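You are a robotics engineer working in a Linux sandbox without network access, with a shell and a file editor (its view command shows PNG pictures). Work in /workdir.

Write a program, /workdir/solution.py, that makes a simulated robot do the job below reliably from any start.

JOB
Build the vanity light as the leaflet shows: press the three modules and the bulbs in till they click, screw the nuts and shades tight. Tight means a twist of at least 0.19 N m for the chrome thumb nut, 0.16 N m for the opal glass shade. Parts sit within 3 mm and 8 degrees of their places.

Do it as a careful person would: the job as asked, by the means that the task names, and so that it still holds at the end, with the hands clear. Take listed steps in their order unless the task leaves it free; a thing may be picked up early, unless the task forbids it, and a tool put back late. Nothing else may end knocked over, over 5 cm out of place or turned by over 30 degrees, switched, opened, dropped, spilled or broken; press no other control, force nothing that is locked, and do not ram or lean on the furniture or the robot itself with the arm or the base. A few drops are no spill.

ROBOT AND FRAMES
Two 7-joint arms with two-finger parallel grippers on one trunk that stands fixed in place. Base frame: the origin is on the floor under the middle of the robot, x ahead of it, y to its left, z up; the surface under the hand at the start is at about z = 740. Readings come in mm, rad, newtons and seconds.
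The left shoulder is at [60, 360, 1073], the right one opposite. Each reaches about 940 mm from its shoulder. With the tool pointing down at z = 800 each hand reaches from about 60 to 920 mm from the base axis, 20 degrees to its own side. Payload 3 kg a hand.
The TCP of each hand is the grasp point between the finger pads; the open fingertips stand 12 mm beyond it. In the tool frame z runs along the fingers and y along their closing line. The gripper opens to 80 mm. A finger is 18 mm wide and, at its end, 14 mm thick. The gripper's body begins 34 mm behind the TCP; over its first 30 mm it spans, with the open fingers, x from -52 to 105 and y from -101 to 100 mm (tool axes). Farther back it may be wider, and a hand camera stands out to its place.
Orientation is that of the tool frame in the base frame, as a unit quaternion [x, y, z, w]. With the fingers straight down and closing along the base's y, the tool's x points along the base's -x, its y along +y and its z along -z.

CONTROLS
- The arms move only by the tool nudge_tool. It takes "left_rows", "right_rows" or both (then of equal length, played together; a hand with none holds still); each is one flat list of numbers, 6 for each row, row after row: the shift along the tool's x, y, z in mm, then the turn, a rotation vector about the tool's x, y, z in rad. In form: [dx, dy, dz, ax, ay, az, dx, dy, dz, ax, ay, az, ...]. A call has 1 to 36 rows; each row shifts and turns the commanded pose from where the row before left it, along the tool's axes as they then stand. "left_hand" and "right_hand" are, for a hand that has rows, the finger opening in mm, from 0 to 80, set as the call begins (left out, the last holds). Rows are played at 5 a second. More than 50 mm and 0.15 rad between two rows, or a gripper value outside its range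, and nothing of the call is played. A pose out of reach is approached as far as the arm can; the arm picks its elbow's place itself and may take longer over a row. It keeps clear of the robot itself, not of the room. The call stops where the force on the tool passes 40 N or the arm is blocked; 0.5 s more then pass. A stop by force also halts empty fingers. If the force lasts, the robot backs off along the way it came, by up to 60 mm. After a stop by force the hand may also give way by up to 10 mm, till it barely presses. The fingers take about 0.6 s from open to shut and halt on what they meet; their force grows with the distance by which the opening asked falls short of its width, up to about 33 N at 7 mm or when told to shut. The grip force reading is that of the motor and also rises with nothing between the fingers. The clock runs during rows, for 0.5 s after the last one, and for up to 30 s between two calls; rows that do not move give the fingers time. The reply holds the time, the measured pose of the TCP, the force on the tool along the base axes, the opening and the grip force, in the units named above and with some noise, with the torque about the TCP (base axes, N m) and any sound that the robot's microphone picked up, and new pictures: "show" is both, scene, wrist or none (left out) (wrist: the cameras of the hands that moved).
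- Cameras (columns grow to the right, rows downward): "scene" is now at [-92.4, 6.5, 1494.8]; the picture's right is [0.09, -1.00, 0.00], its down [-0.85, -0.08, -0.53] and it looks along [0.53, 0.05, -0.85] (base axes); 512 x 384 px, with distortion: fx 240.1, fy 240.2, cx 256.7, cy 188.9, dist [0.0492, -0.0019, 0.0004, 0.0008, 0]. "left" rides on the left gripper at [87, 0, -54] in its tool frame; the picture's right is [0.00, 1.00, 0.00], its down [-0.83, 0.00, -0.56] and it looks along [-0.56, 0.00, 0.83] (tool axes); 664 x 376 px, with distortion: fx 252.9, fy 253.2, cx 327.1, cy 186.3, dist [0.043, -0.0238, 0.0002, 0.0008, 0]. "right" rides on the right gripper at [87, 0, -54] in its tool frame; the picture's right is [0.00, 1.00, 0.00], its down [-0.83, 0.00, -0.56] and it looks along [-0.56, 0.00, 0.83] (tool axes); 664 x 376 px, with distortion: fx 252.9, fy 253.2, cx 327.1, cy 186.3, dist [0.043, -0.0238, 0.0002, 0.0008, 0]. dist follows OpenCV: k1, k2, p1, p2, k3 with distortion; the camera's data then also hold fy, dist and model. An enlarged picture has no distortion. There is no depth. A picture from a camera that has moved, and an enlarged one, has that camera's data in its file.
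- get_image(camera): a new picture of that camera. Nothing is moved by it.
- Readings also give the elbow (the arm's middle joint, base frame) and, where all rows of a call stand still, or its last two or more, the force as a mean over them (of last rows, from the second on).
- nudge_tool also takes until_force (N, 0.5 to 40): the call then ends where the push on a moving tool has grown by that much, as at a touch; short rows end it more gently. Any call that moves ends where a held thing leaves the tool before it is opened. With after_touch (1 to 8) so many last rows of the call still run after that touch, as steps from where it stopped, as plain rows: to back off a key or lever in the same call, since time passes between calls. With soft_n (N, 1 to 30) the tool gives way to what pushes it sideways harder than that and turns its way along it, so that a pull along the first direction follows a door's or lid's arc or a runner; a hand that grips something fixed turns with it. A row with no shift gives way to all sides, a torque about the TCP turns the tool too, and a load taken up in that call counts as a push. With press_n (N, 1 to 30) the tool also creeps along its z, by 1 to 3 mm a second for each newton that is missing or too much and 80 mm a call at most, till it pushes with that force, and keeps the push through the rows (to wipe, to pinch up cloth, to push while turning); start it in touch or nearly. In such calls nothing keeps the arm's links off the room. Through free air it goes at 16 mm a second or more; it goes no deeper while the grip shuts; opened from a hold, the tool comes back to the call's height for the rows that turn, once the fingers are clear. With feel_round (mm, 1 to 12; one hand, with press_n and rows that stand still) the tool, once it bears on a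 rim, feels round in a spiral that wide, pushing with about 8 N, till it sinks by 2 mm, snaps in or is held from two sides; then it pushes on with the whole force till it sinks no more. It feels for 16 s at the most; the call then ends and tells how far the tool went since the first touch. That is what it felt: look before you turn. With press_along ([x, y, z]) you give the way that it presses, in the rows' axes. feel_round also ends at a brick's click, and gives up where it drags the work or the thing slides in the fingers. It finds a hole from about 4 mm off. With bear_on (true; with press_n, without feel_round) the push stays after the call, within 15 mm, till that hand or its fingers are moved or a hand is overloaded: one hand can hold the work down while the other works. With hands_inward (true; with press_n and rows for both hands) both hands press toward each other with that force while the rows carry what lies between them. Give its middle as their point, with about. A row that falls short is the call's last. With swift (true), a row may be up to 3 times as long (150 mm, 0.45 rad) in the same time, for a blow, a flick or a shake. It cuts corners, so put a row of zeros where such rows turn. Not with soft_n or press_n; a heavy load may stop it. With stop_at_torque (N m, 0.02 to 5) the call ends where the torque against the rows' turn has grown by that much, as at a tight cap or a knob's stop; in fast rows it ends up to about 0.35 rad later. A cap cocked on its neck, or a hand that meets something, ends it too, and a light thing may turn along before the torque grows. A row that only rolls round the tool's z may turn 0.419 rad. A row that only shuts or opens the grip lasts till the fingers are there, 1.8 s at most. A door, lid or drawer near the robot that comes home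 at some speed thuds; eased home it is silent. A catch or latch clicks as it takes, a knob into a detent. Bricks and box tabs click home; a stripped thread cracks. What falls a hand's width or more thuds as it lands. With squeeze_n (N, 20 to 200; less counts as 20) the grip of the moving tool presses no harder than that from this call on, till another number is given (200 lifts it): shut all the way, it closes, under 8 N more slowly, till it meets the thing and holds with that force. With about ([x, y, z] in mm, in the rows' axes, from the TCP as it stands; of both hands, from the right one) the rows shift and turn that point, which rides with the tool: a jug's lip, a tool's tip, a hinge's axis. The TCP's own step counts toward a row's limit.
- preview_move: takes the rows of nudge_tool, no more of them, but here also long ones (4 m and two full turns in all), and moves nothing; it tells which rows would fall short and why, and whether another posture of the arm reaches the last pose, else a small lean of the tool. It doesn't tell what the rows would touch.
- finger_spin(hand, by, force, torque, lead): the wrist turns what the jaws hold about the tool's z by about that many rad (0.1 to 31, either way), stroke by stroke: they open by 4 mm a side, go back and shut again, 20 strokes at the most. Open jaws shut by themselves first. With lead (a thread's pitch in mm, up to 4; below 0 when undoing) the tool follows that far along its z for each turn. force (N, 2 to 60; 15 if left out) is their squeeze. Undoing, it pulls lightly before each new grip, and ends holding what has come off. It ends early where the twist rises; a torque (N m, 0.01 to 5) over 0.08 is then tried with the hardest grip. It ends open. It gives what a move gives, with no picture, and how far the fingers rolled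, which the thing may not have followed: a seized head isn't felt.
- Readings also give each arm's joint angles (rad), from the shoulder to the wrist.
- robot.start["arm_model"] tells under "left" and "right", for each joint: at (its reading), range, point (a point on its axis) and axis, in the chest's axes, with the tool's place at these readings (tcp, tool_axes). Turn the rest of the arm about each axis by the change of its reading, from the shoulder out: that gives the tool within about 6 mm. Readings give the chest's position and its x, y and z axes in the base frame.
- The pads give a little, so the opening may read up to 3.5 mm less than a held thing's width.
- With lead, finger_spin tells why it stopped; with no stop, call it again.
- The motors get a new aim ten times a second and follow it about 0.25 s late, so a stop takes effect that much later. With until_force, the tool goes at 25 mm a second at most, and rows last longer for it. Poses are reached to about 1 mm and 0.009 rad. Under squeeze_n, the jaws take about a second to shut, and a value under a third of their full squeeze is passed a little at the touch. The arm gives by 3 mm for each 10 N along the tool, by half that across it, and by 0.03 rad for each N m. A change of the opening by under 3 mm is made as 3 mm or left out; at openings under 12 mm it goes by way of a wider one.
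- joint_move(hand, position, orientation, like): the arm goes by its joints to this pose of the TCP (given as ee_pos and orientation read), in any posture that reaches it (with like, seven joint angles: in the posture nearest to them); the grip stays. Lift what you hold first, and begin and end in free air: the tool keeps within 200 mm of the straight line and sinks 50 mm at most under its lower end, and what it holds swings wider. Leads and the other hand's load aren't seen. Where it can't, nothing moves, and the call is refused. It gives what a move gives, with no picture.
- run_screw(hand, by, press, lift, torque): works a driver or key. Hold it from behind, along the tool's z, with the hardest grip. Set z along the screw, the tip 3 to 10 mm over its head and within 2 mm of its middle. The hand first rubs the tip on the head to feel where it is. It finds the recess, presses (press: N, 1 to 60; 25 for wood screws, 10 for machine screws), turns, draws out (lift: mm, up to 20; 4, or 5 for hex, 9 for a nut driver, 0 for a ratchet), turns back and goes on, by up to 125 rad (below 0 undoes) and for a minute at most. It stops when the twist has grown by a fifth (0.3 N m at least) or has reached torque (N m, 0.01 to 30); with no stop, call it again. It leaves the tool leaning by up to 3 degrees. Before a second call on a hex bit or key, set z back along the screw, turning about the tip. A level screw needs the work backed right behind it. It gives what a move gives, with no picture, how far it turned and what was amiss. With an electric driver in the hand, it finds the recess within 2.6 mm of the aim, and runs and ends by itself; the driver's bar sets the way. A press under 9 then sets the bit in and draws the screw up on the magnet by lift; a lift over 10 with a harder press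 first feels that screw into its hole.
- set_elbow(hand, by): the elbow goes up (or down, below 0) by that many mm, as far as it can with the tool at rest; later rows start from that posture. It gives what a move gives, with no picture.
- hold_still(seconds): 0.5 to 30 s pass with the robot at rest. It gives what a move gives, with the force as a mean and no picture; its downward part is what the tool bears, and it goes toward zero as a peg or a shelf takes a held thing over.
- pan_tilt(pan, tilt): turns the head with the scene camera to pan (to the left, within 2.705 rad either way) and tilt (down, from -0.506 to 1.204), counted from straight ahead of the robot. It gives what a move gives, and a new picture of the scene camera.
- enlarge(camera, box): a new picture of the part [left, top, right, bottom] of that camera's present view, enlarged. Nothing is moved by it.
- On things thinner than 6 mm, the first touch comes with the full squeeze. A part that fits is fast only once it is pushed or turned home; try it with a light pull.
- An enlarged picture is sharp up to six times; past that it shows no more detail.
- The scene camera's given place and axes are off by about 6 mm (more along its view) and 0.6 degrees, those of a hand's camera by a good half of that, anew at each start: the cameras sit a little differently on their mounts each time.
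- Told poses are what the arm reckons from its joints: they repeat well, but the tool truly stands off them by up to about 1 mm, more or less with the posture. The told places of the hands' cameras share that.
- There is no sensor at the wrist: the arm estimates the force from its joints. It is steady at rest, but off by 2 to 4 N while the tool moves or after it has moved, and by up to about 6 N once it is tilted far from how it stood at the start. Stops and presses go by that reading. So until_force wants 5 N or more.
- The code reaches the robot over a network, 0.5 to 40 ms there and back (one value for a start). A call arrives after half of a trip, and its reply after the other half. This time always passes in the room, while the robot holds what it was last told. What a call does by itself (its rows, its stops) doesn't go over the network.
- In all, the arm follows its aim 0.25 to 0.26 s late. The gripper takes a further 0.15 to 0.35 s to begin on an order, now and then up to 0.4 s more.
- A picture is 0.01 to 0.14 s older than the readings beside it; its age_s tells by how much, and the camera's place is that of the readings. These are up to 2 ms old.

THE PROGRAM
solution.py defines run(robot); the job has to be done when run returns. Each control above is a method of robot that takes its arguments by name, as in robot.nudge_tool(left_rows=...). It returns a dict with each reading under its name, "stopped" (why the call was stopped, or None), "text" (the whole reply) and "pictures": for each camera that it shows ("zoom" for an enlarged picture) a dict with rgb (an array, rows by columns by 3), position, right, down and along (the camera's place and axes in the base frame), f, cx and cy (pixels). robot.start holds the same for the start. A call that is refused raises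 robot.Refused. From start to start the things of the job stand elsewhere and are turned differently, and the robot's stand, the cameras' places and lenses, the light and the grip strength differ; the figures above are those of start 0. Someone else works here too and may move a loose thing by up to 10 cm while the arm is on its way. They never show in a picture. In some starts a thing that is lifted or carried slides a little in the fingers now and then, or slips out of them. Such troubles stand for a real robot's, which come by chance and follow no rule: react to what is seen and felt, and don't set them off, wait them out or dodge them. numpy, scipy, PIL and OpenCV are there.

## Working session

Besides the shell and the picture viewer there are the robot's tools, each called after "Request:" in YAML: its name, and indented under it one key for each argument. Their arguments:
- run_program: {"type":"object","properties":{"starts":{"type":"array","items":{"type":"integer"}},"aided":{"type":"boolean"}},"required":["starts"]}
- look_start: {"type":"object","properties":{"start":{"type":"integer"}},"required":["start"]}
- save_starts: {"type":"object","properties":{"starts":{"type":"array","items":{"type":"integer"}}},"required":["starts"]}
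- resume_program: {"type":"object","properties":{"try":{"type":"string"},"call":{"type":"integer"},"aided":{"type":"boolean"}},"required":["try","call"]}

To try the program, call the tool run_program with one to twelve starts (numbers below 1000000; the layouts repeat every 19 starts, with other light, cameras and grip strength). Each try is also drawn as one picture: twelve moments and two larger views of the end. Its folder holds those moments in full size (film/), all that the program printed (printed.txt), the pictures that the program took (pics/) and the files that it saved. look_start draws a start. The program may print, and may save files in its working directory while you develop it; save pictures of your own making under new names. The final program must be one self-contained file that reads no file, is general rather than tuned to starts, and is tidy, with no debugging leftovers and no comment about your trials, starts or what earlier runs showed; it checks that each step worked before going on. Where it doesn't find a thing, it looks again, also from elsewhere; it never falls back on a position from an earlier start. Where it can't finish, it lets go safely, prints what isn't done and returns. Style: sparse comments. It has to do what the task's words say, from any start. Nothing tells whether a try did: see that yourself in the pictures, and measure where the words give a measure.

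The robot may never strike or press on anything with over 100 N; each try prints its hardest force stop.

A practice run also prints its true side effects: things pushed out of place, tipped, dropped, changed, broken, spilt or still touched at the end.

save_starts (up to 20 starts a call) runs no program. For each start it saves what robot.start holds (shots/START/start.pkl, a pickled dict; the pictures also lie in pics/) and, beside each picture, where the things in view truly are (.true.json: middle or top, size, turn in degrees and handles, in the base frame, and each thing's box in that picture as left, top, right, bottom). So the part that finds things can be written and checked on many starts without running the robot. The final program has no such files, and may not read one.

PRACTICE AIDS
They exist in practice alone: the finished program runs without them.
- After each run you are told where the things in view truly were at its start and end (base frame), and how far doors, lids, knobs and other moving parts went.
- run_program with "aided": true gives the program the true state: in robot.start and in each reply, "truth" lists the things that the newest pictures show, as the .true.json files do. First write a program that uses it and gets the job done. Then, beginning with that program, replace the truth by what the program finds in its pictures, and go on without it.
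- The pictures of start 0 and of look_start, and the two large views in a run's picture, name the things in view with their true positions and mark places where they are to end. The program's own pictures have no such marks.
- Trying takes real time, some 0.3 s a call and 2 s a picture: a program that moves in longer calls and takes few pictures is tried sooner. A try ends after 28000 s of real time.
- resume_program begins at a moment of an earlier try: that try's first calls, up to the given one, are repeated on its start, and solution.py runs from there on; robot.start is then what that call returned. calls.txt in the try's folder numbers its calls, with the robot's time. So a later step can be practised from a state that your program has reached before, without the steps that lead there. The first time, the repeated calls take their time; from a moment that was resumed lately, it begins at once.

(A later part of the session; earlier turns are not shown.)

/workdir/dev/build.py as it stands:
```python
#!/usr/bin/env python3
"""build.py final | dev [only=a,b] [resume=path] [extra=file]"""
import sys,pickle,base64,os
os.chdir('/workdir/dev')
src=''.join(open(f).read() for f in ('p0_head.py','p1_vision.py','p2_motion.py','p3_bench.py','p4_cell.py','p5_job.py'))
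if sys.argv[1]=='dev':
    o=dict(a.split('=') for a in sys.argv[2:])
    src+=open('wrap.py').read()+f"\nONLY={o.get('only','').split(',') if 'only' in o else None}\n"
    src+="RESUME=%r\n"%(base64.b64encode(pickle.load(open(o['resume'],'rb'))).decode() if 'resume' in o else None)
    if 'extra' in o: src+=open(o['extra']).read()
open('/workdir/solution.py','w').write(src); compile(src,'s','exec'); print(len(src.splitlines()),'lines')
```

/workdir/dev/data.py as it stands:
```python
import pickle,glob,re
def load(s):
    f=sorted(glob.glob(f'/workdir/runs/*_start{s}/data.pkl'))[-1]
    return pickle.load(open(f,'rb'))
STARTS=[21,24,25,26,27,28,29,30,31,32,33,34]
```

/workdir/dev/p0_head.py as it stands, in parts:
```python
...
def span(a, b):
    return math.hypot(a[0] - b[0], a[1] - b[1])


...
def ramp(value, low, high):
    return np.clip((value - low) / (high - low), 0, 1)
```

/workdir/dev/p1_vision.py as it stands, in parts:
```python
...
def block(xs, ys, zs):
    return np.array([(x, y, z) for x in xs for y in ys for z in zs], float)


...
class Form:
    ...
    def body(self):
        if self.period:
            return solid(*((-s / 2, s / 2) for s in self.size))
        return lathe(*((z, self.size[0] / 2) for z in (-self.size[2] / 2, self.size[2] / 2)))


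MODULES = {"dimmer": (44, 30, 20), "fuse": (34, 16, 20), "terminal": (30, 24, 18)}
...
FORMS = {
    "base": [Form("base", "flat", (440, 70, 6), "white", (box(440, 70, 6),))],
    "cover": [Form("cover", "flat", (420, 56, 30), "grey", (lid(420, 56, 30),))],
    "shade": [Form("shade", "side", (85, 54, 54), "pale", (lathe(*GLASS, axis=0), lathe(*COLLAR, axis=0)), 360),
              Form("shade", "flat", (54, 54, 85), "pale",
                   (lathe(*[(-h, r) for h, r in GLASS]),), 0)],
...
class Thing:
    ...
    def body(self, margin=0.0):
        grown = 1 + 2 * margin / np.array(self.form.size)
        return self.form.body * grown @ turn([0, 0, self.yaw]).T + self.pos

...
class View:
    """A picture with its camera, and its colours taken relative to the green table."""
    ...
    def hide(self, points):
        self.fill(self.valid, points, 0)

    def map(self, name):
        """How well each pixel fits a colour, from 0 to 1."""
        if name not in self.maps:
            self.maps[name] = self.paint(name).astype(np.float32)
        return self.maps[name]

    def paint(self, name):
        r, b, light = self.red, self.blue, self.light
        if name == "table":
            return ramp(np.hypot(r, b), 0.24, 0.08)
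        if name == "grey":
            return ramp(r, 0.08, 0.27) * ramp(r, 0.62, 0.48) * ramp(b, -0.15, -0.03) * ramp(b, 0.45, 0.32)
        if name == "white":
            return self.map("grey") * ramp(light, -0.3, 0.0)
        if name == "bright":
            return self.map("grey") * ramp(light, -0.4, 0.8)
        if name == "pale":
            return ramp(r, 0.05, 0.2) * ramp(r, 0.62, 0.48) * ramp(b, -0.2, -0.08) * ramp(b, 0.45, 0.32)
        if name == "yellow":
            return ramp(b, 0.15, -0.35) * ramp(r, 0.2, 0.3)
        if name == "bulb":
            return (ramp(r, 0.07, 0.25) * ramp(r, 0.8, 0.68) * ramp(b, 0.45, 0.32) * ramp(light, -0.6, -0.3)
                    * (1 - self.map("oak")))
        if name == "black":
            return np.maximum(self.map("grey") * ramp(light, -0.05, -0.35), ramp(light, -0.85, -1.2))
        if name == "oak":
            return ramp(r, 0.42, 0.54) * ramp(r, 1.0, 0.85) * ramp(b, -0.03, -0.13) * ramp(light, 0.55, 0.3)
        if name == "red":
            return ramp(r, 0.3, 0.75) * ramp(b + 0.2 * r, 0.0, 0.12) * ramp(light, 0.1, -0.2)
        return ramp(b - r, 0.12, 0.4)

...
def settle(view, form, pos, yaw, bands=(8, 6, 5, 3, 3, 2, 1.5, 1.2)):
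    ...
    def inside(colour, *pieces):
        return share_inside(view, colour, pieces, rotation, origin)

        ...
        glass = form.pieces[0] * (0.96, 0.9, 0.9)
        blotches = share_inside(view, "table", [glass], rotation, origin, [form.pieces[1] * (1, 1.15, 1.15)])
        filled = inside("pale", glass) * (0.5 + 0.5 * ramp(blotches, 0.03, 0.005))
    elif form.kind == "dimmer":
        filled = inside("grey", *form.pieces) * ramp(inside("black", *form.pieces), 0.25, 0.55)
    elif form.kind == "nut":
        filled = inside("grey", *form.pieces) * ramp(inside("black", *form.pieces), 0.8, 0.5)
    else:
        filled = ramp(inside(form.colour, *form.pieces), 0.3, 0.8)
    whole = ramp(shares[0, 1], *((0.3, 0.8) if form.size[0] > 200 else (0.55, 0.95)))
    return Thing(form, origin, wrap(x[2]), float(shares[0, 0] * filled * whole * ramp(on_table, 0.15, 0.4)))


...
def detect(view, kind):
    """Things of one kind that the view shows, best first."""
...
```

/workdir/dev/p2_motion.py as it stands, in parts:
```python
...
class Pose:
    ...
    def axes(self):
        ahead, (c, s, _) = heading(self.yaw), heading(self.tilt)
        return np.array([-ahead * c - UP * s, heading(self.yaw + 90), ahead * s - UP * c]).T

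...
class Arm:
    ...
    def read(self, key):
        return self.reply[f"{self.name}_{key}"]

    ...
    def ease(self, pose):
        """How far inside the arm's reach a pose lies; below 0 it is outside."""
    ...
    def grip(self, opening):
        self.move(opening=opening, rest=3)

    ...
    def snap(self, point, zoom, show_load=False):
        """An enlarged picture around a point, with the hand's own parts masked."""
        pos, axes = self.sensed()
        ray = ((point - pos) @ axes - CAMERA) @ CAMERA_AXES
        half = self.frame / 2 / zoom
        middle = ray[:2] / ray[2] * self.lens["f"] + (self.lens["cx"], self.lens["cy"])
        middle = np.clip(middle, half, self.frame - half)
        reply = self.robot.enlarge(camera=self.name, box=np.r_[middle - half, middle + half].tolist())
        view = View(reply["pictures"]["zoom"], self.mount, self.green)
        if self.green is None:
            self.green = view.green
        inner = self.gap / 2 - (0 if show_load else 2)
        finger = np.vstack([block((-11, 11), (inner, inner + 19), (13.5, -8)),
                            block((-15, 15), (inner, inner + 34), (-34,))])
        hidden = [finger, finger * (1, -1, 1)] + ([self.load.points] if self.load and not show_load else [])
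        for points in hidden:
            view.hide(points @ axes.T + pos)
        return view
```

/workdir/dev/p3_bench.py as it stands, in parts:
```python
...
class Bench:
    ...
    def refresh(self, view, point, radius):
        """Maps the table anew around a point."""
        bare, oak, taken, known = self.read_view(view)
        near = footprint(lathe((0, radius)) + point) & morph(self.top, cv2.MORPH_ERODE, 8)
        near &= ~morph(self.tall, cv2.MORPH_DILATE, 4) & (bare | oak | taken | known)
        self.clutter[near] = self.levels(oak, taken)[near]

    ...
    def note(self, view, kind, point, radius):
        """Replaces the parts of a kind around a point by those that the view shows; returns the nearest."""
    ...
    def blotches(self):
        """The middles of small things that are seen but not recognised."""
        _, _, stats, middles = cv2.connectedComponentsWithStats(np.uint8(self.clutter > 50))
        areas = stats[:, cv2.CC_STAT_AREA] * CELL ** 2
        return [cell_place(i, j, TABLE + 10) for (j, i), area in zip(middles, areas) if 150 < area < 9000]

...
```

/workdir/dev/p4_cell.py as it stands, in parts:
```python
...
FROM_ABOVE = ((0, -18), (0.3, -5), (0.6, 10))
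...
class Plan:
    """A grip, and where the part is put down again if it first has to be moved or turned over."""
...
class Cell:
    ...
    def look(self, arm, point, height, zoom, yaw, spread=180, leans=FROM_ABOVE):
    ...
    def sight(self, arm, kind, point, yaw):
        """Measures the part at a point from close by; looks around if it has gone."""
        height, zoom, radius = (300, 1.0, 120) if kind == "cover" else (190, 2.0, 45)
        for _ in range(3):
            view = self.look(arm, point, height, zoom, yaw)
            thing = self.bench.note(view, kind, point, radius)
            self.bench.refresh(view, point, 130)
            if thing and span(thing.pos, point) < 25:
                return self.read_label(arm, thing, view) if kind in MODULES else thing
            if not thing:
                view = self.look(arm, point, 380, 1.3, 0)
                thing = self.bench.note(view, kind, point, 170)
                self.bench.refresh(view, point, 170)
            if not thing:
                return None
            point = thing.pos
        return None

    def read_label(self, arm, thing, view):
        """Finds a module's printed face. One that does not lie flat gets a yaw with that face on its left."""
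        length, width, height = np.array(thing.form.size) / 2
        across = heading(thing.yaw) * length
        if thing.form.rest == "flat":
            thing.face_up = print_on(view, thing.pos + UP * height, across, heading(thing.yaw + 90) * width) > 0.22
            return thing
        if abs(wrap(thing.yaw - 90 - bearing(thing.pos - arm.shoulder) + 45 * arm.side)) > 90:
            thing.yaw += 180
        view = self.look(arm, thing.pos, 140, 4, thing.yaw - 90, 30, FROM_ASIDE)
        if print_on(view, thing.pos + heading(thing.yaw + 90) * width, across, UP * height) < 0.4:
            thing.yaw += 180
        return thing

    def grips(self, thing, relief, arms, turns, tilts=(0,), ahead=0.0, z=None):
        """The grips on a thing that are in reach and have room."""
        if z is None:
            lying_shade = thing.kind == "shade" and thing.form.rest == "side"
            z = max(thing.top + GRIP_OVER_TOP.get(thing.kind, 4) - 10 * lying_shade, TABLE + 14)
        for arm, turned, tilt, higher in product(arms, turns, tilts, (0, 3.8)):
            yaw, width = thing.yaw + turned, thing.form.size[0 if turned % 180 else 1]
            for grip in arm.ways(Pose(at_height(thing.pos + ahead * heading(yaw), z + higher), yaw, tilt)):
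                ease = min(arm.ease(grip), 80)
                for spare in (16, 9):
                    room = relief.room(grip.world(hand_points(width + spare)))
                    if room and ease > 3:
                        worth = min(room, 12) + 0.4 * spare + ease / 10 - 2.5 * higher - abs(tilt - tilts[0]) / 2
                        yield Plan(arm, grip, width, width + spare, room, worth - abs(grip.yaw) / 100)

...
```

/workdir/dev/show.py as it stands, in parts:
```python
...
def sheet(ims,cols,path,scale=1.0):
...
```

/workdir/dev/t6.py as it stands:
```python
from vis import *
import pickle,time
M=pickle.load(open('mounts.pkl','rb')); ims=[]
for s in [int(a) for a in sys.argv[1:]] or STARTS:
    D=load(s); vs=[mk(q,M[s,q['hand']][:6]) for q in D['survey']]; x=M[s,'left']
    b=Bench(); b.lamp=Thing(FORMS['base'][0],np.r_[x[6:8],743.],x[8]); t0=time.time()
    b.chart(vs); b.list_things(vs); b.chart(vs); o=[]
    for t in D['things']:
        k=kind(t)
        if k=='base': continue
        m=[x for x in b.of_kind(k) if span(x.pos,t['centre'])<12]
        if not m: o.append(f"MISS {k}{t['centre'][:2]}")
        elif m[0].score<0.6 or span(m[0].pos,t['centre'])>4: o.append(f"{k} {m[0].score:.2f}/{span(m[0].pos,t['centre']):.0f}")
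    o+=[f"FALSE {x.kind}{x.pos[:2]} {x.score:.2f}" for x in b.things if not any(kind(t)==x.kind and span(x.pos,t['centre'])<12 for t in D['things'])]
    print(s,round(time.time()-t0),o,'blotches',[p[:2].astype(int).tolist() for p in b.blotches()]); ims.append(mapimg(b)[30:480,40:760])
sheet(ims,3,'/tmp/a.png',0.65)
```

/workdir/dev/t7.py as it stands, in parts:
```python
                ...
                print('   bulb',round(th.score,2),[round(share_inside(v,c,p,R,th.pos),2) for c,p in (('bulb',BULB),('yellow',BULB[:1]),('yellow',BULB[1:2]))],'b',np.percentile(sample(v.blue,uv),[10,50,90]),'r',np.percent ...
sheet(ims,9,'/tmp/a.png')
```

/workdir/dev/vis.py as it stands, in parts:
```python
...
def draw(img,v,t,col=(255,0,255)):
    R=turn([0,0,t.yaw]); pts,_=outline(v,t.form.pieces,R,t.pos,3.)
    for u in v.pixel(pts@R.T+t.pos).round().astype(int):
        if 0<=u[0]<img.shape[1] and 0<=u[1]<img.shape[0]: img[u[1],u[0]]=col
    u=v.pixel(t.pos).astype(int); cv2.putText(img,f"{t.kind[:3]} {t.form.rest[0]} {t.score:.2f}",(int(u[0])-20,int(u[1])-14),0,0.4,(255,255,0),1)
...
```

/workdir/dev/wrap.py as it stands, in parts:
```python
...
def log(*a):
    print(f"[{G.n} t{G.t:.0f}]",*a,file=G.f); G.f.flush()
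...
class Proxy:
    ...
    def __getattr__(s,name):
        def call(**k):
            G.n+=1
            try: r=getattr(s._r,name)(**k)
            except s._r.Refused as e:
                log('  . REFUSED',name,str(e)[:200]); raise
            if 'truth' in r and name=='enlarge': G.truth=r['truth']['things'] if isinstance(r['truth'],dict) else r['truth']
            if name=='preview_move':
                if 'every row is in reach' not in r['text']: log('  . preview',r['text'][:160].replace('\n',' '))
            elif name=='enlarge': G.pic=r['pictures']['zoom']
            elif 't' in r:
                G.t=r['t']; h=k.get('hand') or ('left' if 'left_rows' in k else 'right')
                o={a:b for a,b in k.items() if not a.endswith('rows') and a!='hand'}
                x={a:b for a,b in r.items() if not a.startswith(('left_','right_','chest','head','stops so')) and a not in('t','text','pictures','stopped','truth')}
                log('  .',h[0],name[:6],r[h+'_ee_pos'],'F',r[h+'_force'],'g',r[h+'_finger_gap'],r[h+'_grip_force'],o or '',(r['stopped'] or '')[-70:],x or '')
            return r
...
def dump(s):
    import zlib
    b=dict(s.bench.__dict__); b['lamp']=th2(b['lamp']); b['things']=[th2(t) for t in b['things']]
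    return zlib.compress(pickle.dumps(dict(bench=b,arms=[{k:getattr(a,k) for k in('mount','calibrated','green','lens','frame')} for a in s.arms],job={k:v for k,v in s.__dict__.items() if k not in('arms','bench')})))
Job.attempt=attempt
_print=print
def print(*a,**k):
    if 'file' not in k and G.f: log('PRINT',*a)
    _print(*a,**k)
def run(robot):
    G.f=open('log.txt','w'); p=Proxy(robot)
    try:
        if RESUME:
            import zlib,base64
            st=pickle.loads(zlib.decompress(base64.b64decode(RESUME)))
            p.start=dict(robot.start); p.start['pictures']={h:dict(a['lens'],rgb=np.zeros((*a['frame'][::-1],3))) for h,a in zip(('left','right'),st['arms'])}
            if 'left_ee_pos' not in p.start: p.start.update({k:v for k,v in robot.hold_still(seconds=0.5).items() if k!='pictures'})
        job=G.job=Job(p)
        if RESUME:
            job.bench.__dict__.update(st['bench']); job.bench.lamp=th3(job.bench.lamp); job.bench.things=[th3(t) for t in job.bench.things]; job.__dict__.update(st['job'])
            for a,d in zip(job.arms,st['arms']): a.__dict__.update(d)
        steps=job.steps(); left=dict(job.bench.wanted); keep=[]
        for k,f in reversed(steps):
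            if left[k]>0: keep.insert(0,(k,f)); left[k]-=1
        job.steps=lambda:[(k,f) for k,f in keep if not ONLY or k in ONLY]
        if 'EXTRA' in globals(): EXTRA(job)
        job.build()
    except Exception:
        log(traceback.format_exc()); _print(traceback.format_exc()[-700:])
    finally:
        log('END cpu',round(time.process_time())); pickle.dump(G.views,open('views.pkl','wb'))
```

```bash
cd /workdir/runs; grep -v "  \. " 016_start0/log.txt | cut -c1-220 | head -50; grep -v "  \. " 016_start1/log.txt | cut -c1-220 | head -48|tail -44; grep -c preview 016_start?/log.txt; ls 016_start0; tail -3 016_start0/calls.txt; ls 016_start0/pics | tail -4
```

```text
[0 t0] ===== fit_module('dimmer',) cpu 0
[0 t0] nopickle Can't get local object 'run.<locals>.<lambda>'
[34 t36] mount right [-3.7  2.4  1.5  0.1  0.1  0.2] [559.8  25.8 743. ] 89.13423596276135
[48 t53] mount left [-2.4  4.1  3.1  0.  -0.1 -0.1] [561.3  25.9 743. ] 89.21337554969038
[48 t53] survey cov[425  89]0.99; sha[532 310]0.90; sha[719 263]0.83; sha[522 460]0.55; bul[ 664 -155]0.85; bul[ 465 -256]0.82; bul[ 669 -327]0.75; rin[640 130]0.90; rin[639  57]0.89; rin[637 -17]0.86; ter[ 539 -276]1.00
[53 t76] print_on 0.78
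[53 t76] sight right dimmer flat [ 441.4 -165.6  750. ] yaw 85.2 sc 0.93 err [-0.6 -0.6  0. ] 0.2
[54 t76] plan right [ 441.4 -165.6  764. ] y85 t0 open 46 room 10 ease 155 -> None
[62 t85] picked dimmer gap 29.1 offset [ 0.  -0.  13.5]
[66 t89]   inhand dimmer err [ 0.8 -0.1 -0.4] tilt 1 yaw -0.4
[66 t89] lamp [559.7  25.5] 89.16 true ([560.0, 26.0, 768.0], -91.0)
[73 t100] touch right dimmer off [0.1 0.2 1. ] dyaw 0.35 yaw 89
[78 t105] press True [560.7  67.4 771.1] ['snap']
[80 t108] ===== fit_module('fuse',) cpu 25
[80 t108] nopickle Can't get local object 'run.<locals>.<lambda>'
[89 t125] print_on 0.11
[89 t125] sight left fuse side [ 394.5 -324.1  748. ] yaw 436.2 sc 1.00 err [ 0.5 -0.1  0. ] 0.2
[109 t125] plan left [ 391.5 -323.4  756.5] y-14 t25 open 50 room 24 ease 69 -> [ 392.9 -288.2  757. ] y-194 t-49
[116 t137] picked fuse gap 33.2 offset [ 0.6 -0.   9.3]
[130 t162] sight right NONE
[133 t164] print_on 0.83
[133 t164] sight right fuse flat [ 393.5 -288.7  750. ] yaw 76.3 sc 0.83 err [-0.5  0.3  0. ] -0.7
[134 t164] plan right [ 393.5 -288.7  764. ] y76 t0 open 32 room 24 ease 73 -> None
[141 t173] picked fuse gap 15.2 offset [ 0.4  0.  13.9]
[145 t178]   inhand fuse err [ 0.   0.3 -0.3] tilt 0 yaw -0.1
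[145 t178] lamp [559.6  26. ] 89.15 true ([560.0, 26.0, 768.0], -91.0)
[152 t188] touch right fuse off [ 0.3 -0.   0.6] dyaw -0.28 yaw 89
[157 t193] press True [559.6 -15.4 771.5] ['snap']
[159 t196] ===== fit_module('terminal',) cpu 26
[159 t196] nopickle Can't get local object 'run.<locals>.<lambda>'
[163 t199] print_on 0.54
[163 t199] sight right terminal flat [ 537.7 -276.3  749. ] yaw 61.9 sc 0.78 err [-0.3 -0.3  0. ] -0.1
[164 t199] plan right [ 537.7 -276.3  762. ] y62 t0 open 33 room 10 ease 210 -> None
[172 t207] picked terminal gap 23.2 offset [-0.3  0.  13. ]
[176 t211]   inhand terminal err [1.  0.2 0.5] tilt 0 yaw 0.6
[176 t211] lamp [559.5  25.9] 89.15 true ([560.0, 26.0, 768.0], -91.0)
[183 t222] touch right terminal off [-0.1 -0.3  4.2] dyaw 0.04 yaw 89
[184 t229] feel [1.5, -0.6, -3.0] stopped in row 4 (right hand): it sank and bears again, or is held from two sides; the commanded pose is now the measured one []
[188 t233] press True [558.9 -83.7 769.8] ['snap']
[190 t236] ===== fit_cover cpu 27
[190 t236] nopickle Can't get local object 'run.<locals>.<lambda>'
[194 t240] Traceback (most recent call last):
  File "solution.py", line 1538, in run
    job.build()
    ~~~~~~~~~^^
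  File "solution.py", line 1419, in build
    while steps and self.attempt(steps[0][1]):
                    ~~~~~~~~~~~~^^^^^^^^^^^^^
  File "solution.py", line 1509, in attempt
    return _attempt(s,step,*a,**k)
[48 t52] survey cov[ 370 -100]0.94; sha[614 160]0.76; sha[612 290]0.71; sha[404 341]0.69; bul[ 512 -523]0.89; bul[ 442 -134]0.87; bul[ 598 -308]0.80; rin[ 636 -100]0.93; rin[633  47]0.91; rin[634 -26]0.88; ter[ 470 -290]
[53 t78] print_on 1.4
[53 t78] sight right dimmer flat [ 711.6 -384.3  750. ] yaw 88.9 sc 0.92 err [-0.4 -1.3  0. ] -0.1
[54 t78] plan right [ 711.6 -384.3  764. ] y89 t0 open 46 room 16 ease 135 -> None
[62 t91] picked dimmer gap 29.2 offset [-0.4 -0.  13.6]
[67 t98]   inhand dimmer err [-0.2 -0.8 -0.1] tilt 1 yaw 0.0
[67 t98] lamp [507.8 -33.8] 89.1 true ([508.0, -33.0, 768.0], -91.0)
[74 t110] touch right dimmer off [0.4 0.3 1.2] dyaw -0.07 yaw 89
[78 t114] press True [509.    7.7 771.3] ['snap']
[80 t116] ===== fit_module('fuse',) cpu 25
[80 t116] nopickle Can't get local object 'run.<locals>.<lambda>'
[96 t134] print_on 0.11
[96 t134] sight right fuse side [ 631.  -455.8  748. ] yaw 299.9 sc 0.99 err [-0.  -0.8  0. ] -0.1
[98 t134] plan right [ 631.  -455.8  760. ] y-60 t0 open 36 room 16 ease 190 -> [ 670. -440.  760.] y-90 t0
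[105 t144] picked fuse gap 19.1 offset [ 0.2 -0.  12.2]
[117 t165] print_on 0.08
[117 t165] sight right fuse side [ 669.6 -439.9  748. ] yaw 269.4 sc 0.99 err [-0.4 -0.9  0. ] -0.6
[119 t165] plan right [ 672.6 -439.9  756.5] y179 t25 open 50 room 24 ease 48 -> [ 669.9 -447.3  757. ] y-91 t-49
[126 t178] picked fuse gap 33.1 offset [ 0.6 -0.   9.2]
[135 t197] print_on 1.28
[135 t197] sight right fuse flat [ 669.7 -445.6  750. ] yaw -0.8 sc 1.00 err [-0.3 -0.6  0. ] 0.2
[136 t197] plan right [ 669.7 -445.6  764. ] y-1 t0 open 32 room 24 ease 170 -> None
[143 t204] picked fuse gap 15.2 offset [ 0.2 -0.  13.9]
[147 t208]   inhand fuse err [-0.1 -0.7 -0.2] tilt 0 yaw -0.2
[147 t208] lamp [508.  -33.8] 89.13 true ([508.0, -33.0, 768.0], -91.0)
[154 t219] touch right fuse off [0.3 0.1 0.7] dyaw -0.1 yaw 89
[158 t223] press True [507.7 -75.6 771.4] ['snap']
[160 t226] ===== fit_module('terminal',) cpu 27
[160 t226] nopickle Can't get local object 'run.<locals>.<lambda>'
[164 t232] print_on 0.61
[164 t232] sight right terminal flat [ 469.9 -288.6  749. ] yaw 127.9 sc 0.95 err [-0.1 -0.6  0. ] -0.1
[165 t232] plan right [ 469.9 -288.6  762. ] y-52 t0 open 40 room 6 ease 144 -> None
[173 t240] picked terminal gap 23.0 offset [-0.4  0.  13.5]
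[177 t244]   inhand terminal err [-1.  -0.2  0.8] tilt 0 yaw 1.0
[177 t244] lamp [508.2 -33.9] 89.12 true ([508.0, -33.0, 768.0], -91.0)
[184 t255] touch right terminal off [ 0.7 -0.3  0.4] dyaw -0.26 yaw 89
[189 t260] press True [ 507.  -142.4  769.9] ['snap']
[191 t263] ===== fit_cover cpu 27
[191 t263] nopickle Can't get local object 'run.<locals>.<lambda>'
[197 t273] Traceback (most recent call last):
  File "solution.py", line 1538, in run
    job.build()
    ~~~~~~~~~^^
  File "solution.py", line 1419, in build
016_start0/log.txt:18
016_start1/log.txt:0
calls.txt
film
film.png
log.txt
pics
printed.txt
solution.py
views.pkl
191 236.0 s preview_move
192 236.9 s nudge_tool
193 240.2 s nudge_tool
191_zoom.json
191_zoom.png
200_zoom.json
200_zoom.png
```

```bash
cd /workdir/runs; sed -n '/fit_module(.fuse/,/^\[134/p' 016_start0/log.txt | cut -c1-250 | awk 'NR<8 || /preview/ || NR>30' | head -50; ls 016_start0/pics/*.png | xargs -n1 basename | tr '\n' ' '; grep enlarge 016_start0/calls.txt | cut -d' ' -f1 | tr '\n' ' '
```

```text
[80 t108] ===== fit_module('fuse',) cpu 25
[80 t108] nopickle Can't get local object 'run.<locals>.<lambda>'
[82 t109]   . r nudge_ [559.5, 68.3, 827.2] F [-0.2, 0.2, -1.0] g 39.1 0.0   {"right joints allow a turn about the tool's z of": [3.491, -3.316]}
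[83 t113]   . r nudge_ [302.8, -522.3, 1049.3] F [0.7, 0.9, 0.5] g 39.1 0.1   {"right joints allow a turn about the tool's z of": [1.92, -4.014]}
[85 t118]   . l nudge_ [438.2, -275.4, 859.8] F [-0.9, -0.3, 0.0] g 80.0 0.0   {"left joints allow a turn about the tool's z of": [4.887, -0.873]}
[88 t125]   . l nudge_ [405.7, -327.1, 834.5] F [-1.0, 0.2, -0.6] g 80.0 0.0   {"left joints allow a turn about the tool's z of": [1.047, -4.712]}
[89 t125] print_on 0.11
[91 t125]   . preview left hand would fall short: row 10, 11, 12 (row 10: the arm is stretched; short by 18.0 mm and 0.559 rad; another posture of the arm reaches the last pose)
[92 t125]   . preview left hand would fall short: row 13, 14, 15 (row 13: the arm is stretched; short by 17.0 mm and 0.541 rad; another posture of the arm reaches the last pose)
[93 t125]   . preview left hand would fall short: row 10, 11, 12, 13 (row 10: the arm is stretched; short by 5.0 mm and 0.384 rad; another posture of the arm reaches the last pose)
[94 t125]   . preview left hand would fall short: row 13, 14, 15, 16 (row 13: the arm is stretched; short by 6.0 mm and 0.349 rad; another posture of the arm reaches the last pose)
[95 t125]   . preview left hand would fall short: row 10, 11, 12, 13 (row 10: the arm is stretched; short by 9.0 mm and 0.471 rad; another posture of the arm reaches the last pose)
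[96 t125]   . preview left hand would fall short: row 13, 14, 15, 16 (row 13: the arm is stretched; short by 11.0 mm and 0.471 rad; another posture of the arm reaches the last pose)
[97 t125]   . preview left hand would fall short: row 10, 11, 12, 13 (row 10: the arm is stretched; short by 12.0 mm and 0.576 rad; another posture of the arm reaches the last pose)
[98 t125]   . preview left hand would fall short: row 13, 14, 15, 16 (row 13: the arm is stretched; short by 12.0 mm and 0.593 rad; another posture of the arm reaches the last pose)
[99 t125]   . preview left hand would fall short: row 10, 11, 12, 13 (row 10: the arm is stretched; short by 4.0 mm and 0.209 rad; another posture of the arm reaches the last pose)
[100 t125]   . preview left hand would fall short: row 13, 14, 15, 16 (row 13: the arm is stretched; short by 4.0 mm and 0.209 rad; another posture of the arm reaches the last pose)
[101 t125]   . preview left hand would fall short: row 10, 11, 12 (row 10: the arm is stretched; short by 1.0 mm and 0.576 rad; another posture of the arm reaches the last pose)
[102 t125]   . preview left hand would fall short: row 13, 14, 15 (row 13: joint 3 at its end (1 is at the shoulder); short by 2.0 mm and 0.541 rad; another posture of the arm reaches
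[103 t125]   . preview left hand would fall short: row 11, 12, 13 (row 11: the arm would meet the other arm; short by 1.0 mm and 0.716 rad; another posture of the arm reaches the last
[104 t125]   . preview left hand would fall short: row 14, 15, 16 (row 14: the arm would meet the other arm; short by 1.0 mm and 0.716 rad; another posture of the arm reaches the last
[105 t125]   . preview left hand would fall short: row 10, 11, 12, 13 (row 10: the arm is stretched; short by 9.0 mm and 0.471 rad; another posture of the arm reaches the last pose)
[106 t125]   . preview left hand would fall short: row 13, 14, 15, 16 (row 13: joint 3 at its end (1 is at the shoulder); short by 10.0 mm and 0.471 rad; another posture of the arm re
[107 t125]   . preview left hand would fall short: row 10, 11, 12 (row 10: the arm would meet the other arm; short by 3.0 mm and 0.297 rad; another posture of the arm reaches the last
[108 t125]   . preview left hand would fall short: row 13, 14, 15 (row 13: the arm would meet the other arm; short by 3.0 mm and 0.297 rad; another posture of the arm reaches the last
[115 t136]   . l nudge_ [391.7, -322.8, 756.5] F [-1.7, -1.4, 1.0] g 33.2 32.7 {'left_hand': 0.0}  {"left joints allow a turn about the tool's z of": [4.887, -1.571]}
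[116 t137]   . l nudge_ [391.7, -322.8, 781.7] F [-0.8, -0.7, -1.0] g 33.2 33.0   {"left joints allow a turn about the tool's z of": [4.887, -1.571]}
[116 t137] picked fuse gap 33.2 offset [ 0.6 -0.   9.3]
[118 t143]   . l nudge_ [392.8, -288.4, 777.2] F [0.0, -0.9, -1.3] g 33.2 32.7   {"left joints allow a turn about the tool's z of": [2.618, -4.538]}
[119 t146]   . l nudge_ [392.9, -288.3, 756.7] F [-0.7, -1.7, 0.6] g 33.2 33.2 {'until_force': 7.0} ommanded pose now lies on the row's line, as far along as the tool got {"left joints allow a turn about the tool's z of": [2.618, -4.538], 'stopped in
[120 t147]   . l nudge_ [392.9, -288.3, 756.7] F [-0.7, -1.6, -0.1] g 47.4 0.1 {'left_hand': 47.2}  {"left joints allow a turn about the tool's z of": [2.618, -4.538]}
[121 t148]   . l nudge_ [393.0, -288.2, 796.4] F [-1.1, 0.1, -0.5] g 47.4 0.2   {"left joints allow a turn about the tool's z of": [2.618, -4.538]}
[123 t149]   . l nudge_ [392.1, -288.3, 803.2] F [-0.9, -0.6, -1.3] g 47.4 0.0   {"left joints allow a turn about the tool's z of": [2.618, -4.538]}
[124 t156]   . l nudge_ [303.4, 520.4, 1052.6] F [0.5, 1.0, 0.2] g 47.4 0.2   {"left joints allow a turn about the tool's z of": [4.014, -3.665]}
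[126 t159]   . r nudge_ [415.1, -225.6, 861.0] F [1.6, 1.7, -0.3] g 39.1 0.1   {"right joints allow a turn about the tool's z of": [2.443, -3.665]}
[129 t162]   . r nudge_ [466.9, -289.6, 1052.3] F [0.6, -0.2, -0.2] g 39.1 0.1   {"right joints allow a turn about the tool's z of": [1.745, -4.712]}
[130 t162] sight right NONE
[132 t164]   . r nudge_ [458.1, -289.4, 862.1] F [1.6, -0.8, 0.1] g 39.1 0.1   {"right joints allow a turn about the tool's z of": [1.745, -4.712]}
[133 t164] print_on 0.83
[133 t164] sight right fuse flat [ 393.5 -288.7  750. ] yaw 76.3 sc 0.83 err [-0.5  0.3  0. ] -0.7
[134 t164] plan right [ 393.5 -288.7  764. ] y76 t0 open 32 room 24 ease 73 -> None
000_left.png 000_right.png 000_scene.png 005_zoom.png 009_zoom.png 014_zoom.png 018_zoom.png 021_zoom.png 025_zoom.png 029_zoom.png 032_zoom.png 036_zoom.png 039_zoom.png 045_zoom.png 048_zoom.png 052_zoom.png 055_zoom.png 062_zoom.png 068_zoom.png 077_zoom.png 101_zoom.png 105_zoom.png 128_zoom.png 146_zoom.png 149_zoom.png 152_zoom.png 157_zoom.png 166_zoom.png 186_zoom.png 191_zoom.png 200_zoom.png 5 8 13 16 19 22 25 28 31 34 39 42 45 48 53 58 66 86 89 112 127 130 133 137 145 163 168 176 
```

```bash
cd /workdir/dev; cat >> vis.py <<'E'
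import glob,pickle,os
def runviews(d):
    d=d if d.startswith('/') else glob.glob('/workdir/runs/'+d)[0]
    V=pickle.load(open(d+'/views.pkl','rb')); F=sorted(glob.glob(d+'/pics/*_zoom.png'),key=lambda f:int(os.path.basename(f).split('_')[0]))
    F=F[len(F)-len(V):] if len(F)>len(V) else F
    for v,f in zip(V,F): v['file']=f
    return {v['n']:v for v in V}
def rgb(v): return np.ascontiguousarray(cv2.imread(v['file'])[:,:,::-1])
def view(v,show_load=False):
    w=View(dict(v['pic'],rgb=rgb(v)),v['mount'],v['green']); pos,axes=v['pose']; inner=v['gap']/2-(0 if show_load else 2)
    finger=np.vstack([block((-11,11),(inner,inner+19),(13.5,-8)),block((-15,15),(inner,inner+34),(-34,))])
    for p in (finger,finger*(1,-1,1)): w.hide(p@axes.T+pos)
    if v['load'] and not show_load:
        k,r,o,a=v['load']; f=[f for f in FORMS[k] if f.rest==r][0]; w.hide((f.body@a.T+o)@axes.T+pos)
    return w
E
cat > see.py <<'E'
from vis import *
# see.py run n[:kind] ...
V=runviews(sys.argv[1]); ims=[]
for a in sys.argv[2:]:
    n,*k=a.split(':'); n=max(m for m in V if m<=int(n)); v=V[n]; img=rgb(v); w=view(v)
    for kk in k:
        if kk in FORMS:
            for t in detect(w,kk): draw(img,w,t); print(n,t.kind,t.form.rest,t.pos,round(t.yaw,1),round(t.score,2))
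        else: ims.append(255*w.map(kk)*(0.3+0.7*w.valid))
    cv2.putText(img,f"{n} {v['tag'][-1] if v['tag'] else ''}",(5,15),0,0.5,(255,255,0),1); ims.append(img)
sheet(ims,2 if len(ims)<=4 else 3,'/tmp/a.png',1 if len(ims)<=4 else 0.7)
E
python3 see.py 016_start0 127:fuse 130:fuse 133:fuse 145
```

```text
133 fuse flat [ 393.52 -288.7   750.  ] 76.3 0.83
```

View /tmp/a.png

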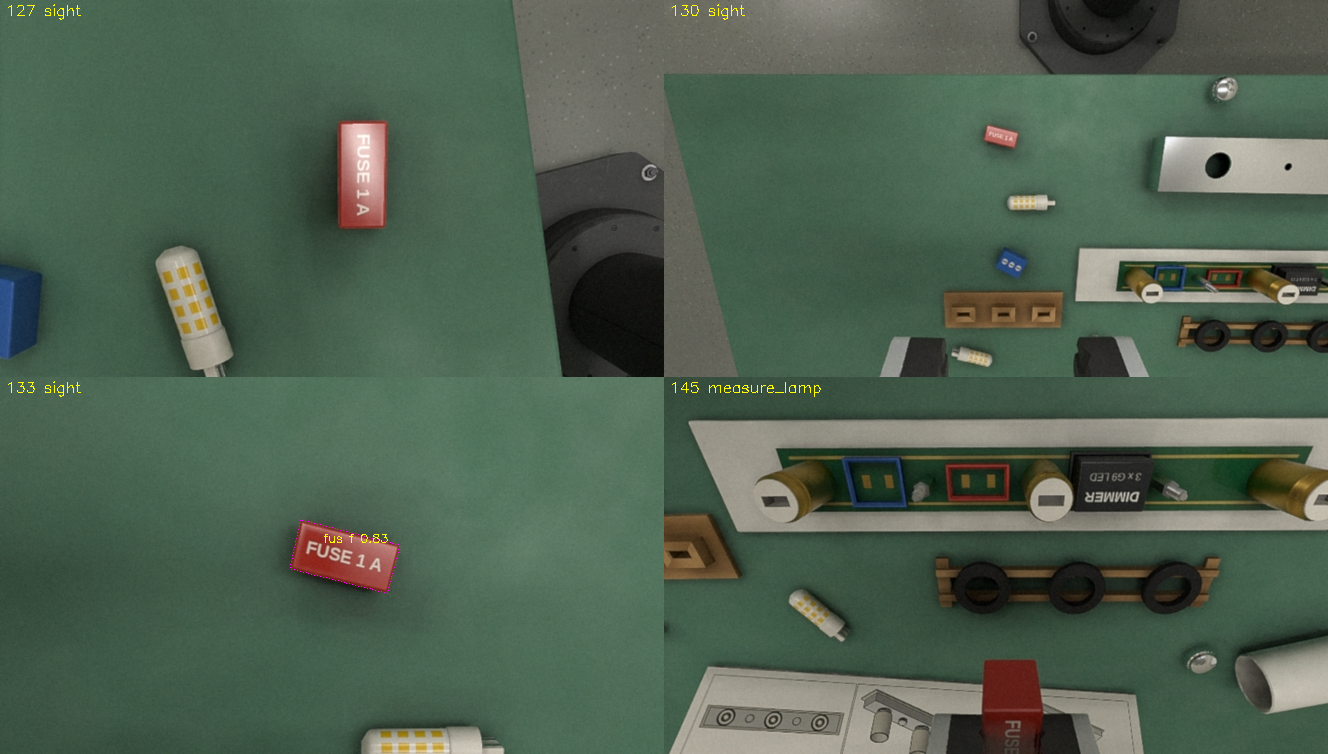

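```bash
cd /workdir/dev; python3 - <<'E'
s=open('p1_vision.py').read()
s=s.replace('''            return ramp(r, 0.3, 0.75) * ramp(b + 0.2 * r, 0.0, 0.12) * ramp(light, 0.1, -0.2)
        return ramp(b - r, 0.12, 0.4)''','''            glare = ramp(r, 0.46, 0.6) * ramp(b, -0.06, 0.02) * ramp(light, -0.3, 0.0)
            return np.maximum(ramp(r, 0.3, 0.75) * ramp(b + 0.2 * r, 0.0, 0.12) * ramp(light, 0.1, -0.2), glare)
        return np.maximum(ramp(b - r, 0.12, 0.4), ramp(b - 0.3 * r, 0.06, 0.18) * ramp(light, -0.2, 0.1))''')
s=s.replace('''filled = ramp(inside(form.colour, *form.pieces), 0.3, 0.8)''','''filled = ramp(inside(form.colour, *form.pieces), 0.25, 0.65)''')
open('p1_vision.py','w').write(s)
s=open('p2_motion.py').read()
s=s.replace("half = self.frame / 2 / zoom","half = self.frame / 2 / max(zoom, 1.01)")
s=s.replace("box=np.r_[middle - half, middle + half].tolist())","box=np.abs(np.r_[middle - half, middle + half].round(2)).tolist())")
open('p2_motion.py','w').write(s)
s=open('p4_cell.py').read()
a=s.index("        for _ in range(3):\n            view = self.look(arm, point, height, zoom, yaw)"); b=s.index("    def read_label")
s=s[:a]+'''        for turned, leans in ((0, FROM_ABOVE), (0, FROM_ABOVE), (90, FROM_ABOVE[1:])):
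            view = self.look(arm, point, height, zoom, yaw + turned * (kind != "cover"), leans=leans)
            thing = self.bench.note(view, kind, point, radius)
            self.bench.refresh(view, point, 130)
            if thing and span(thing.pos, point) < 25:
                return self.read_label(arm, thing, view) if kind in MODULES else thing
            if not thing:
                view = self.look(arm, point, 380, 1.3, 0, leans=leans)
                thing = self.bench.note(view, kind, point, 170)
                self.bench.refresh(view, point, 170)
            if thing:
                point = thing.pos
            elif not any(span(point, blotch) < 40 for blotch in self.bench.blotches()):
                break
        return None

'''+s[b:]
s=s.replace('''                ease = min(arm.ease(grip), 80)
''','''                ease = min(arm.ease(grip), 40)
''').replace('''worth = min(room, 12) + 0.4 * spare + ease / 10 - 2.5 * higher - abs(tilt - tilts[0]) / 2
                        yield Plan(arm, grip, width, width + spare, room, worth - abs(grip.yaw) / 100)''','''worth = min(room, 12) + 0.4 * spare + ease / 5 - 2.5 * higher - abs(tilt - tilts[0]) / 2
                        worth -= span(arm.shoulder, grip.pos) / 80 + abs(grip.yaw) / 100
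                        yield Plan(arm, grip, width, width + spare, room, worth)''')
open('p4_cell.py','w').write(s)
s=open('wrap.py').read()
s=s.replace("if k not in('arms','bench')","if k not in('arms','bench','steps')").replace("'head','stops so')","'head','stops so','left joints','right joints','stopped in')")
s=s.replace("        log(traceback.format_exc()); _print(traceback.format_exc()[-700:])","        log(traceback.format_exc()[-900:]); _print(traceback.format_exc()[-200:])")
open('wrap.py','w').write(s)
E
python3 see.py 016_start0 127:fuse:red 130:fuse:terminal:blue; cp /tmp/a.png /tmp/b.png; python3 t6.py 26; ./build.py dev
```

```text
127 fuse flat [ 393.11 -289.06  750.  ] 76.3 1.0
130 fuse flat [ 393.48 -289.39  750.  ] 76.4 0.98
130 terminal flat [ 538.85 -276.8   749.  ] 61.4 0.96
26 20 ['cover 0.59/1', 'MISS bulb[242.0, -298.0]', 'MISS shade[280.0, 300.0]', 'shade 0.54/3'] blotches [[248, -307], [282, 306]]
1548 lines
```

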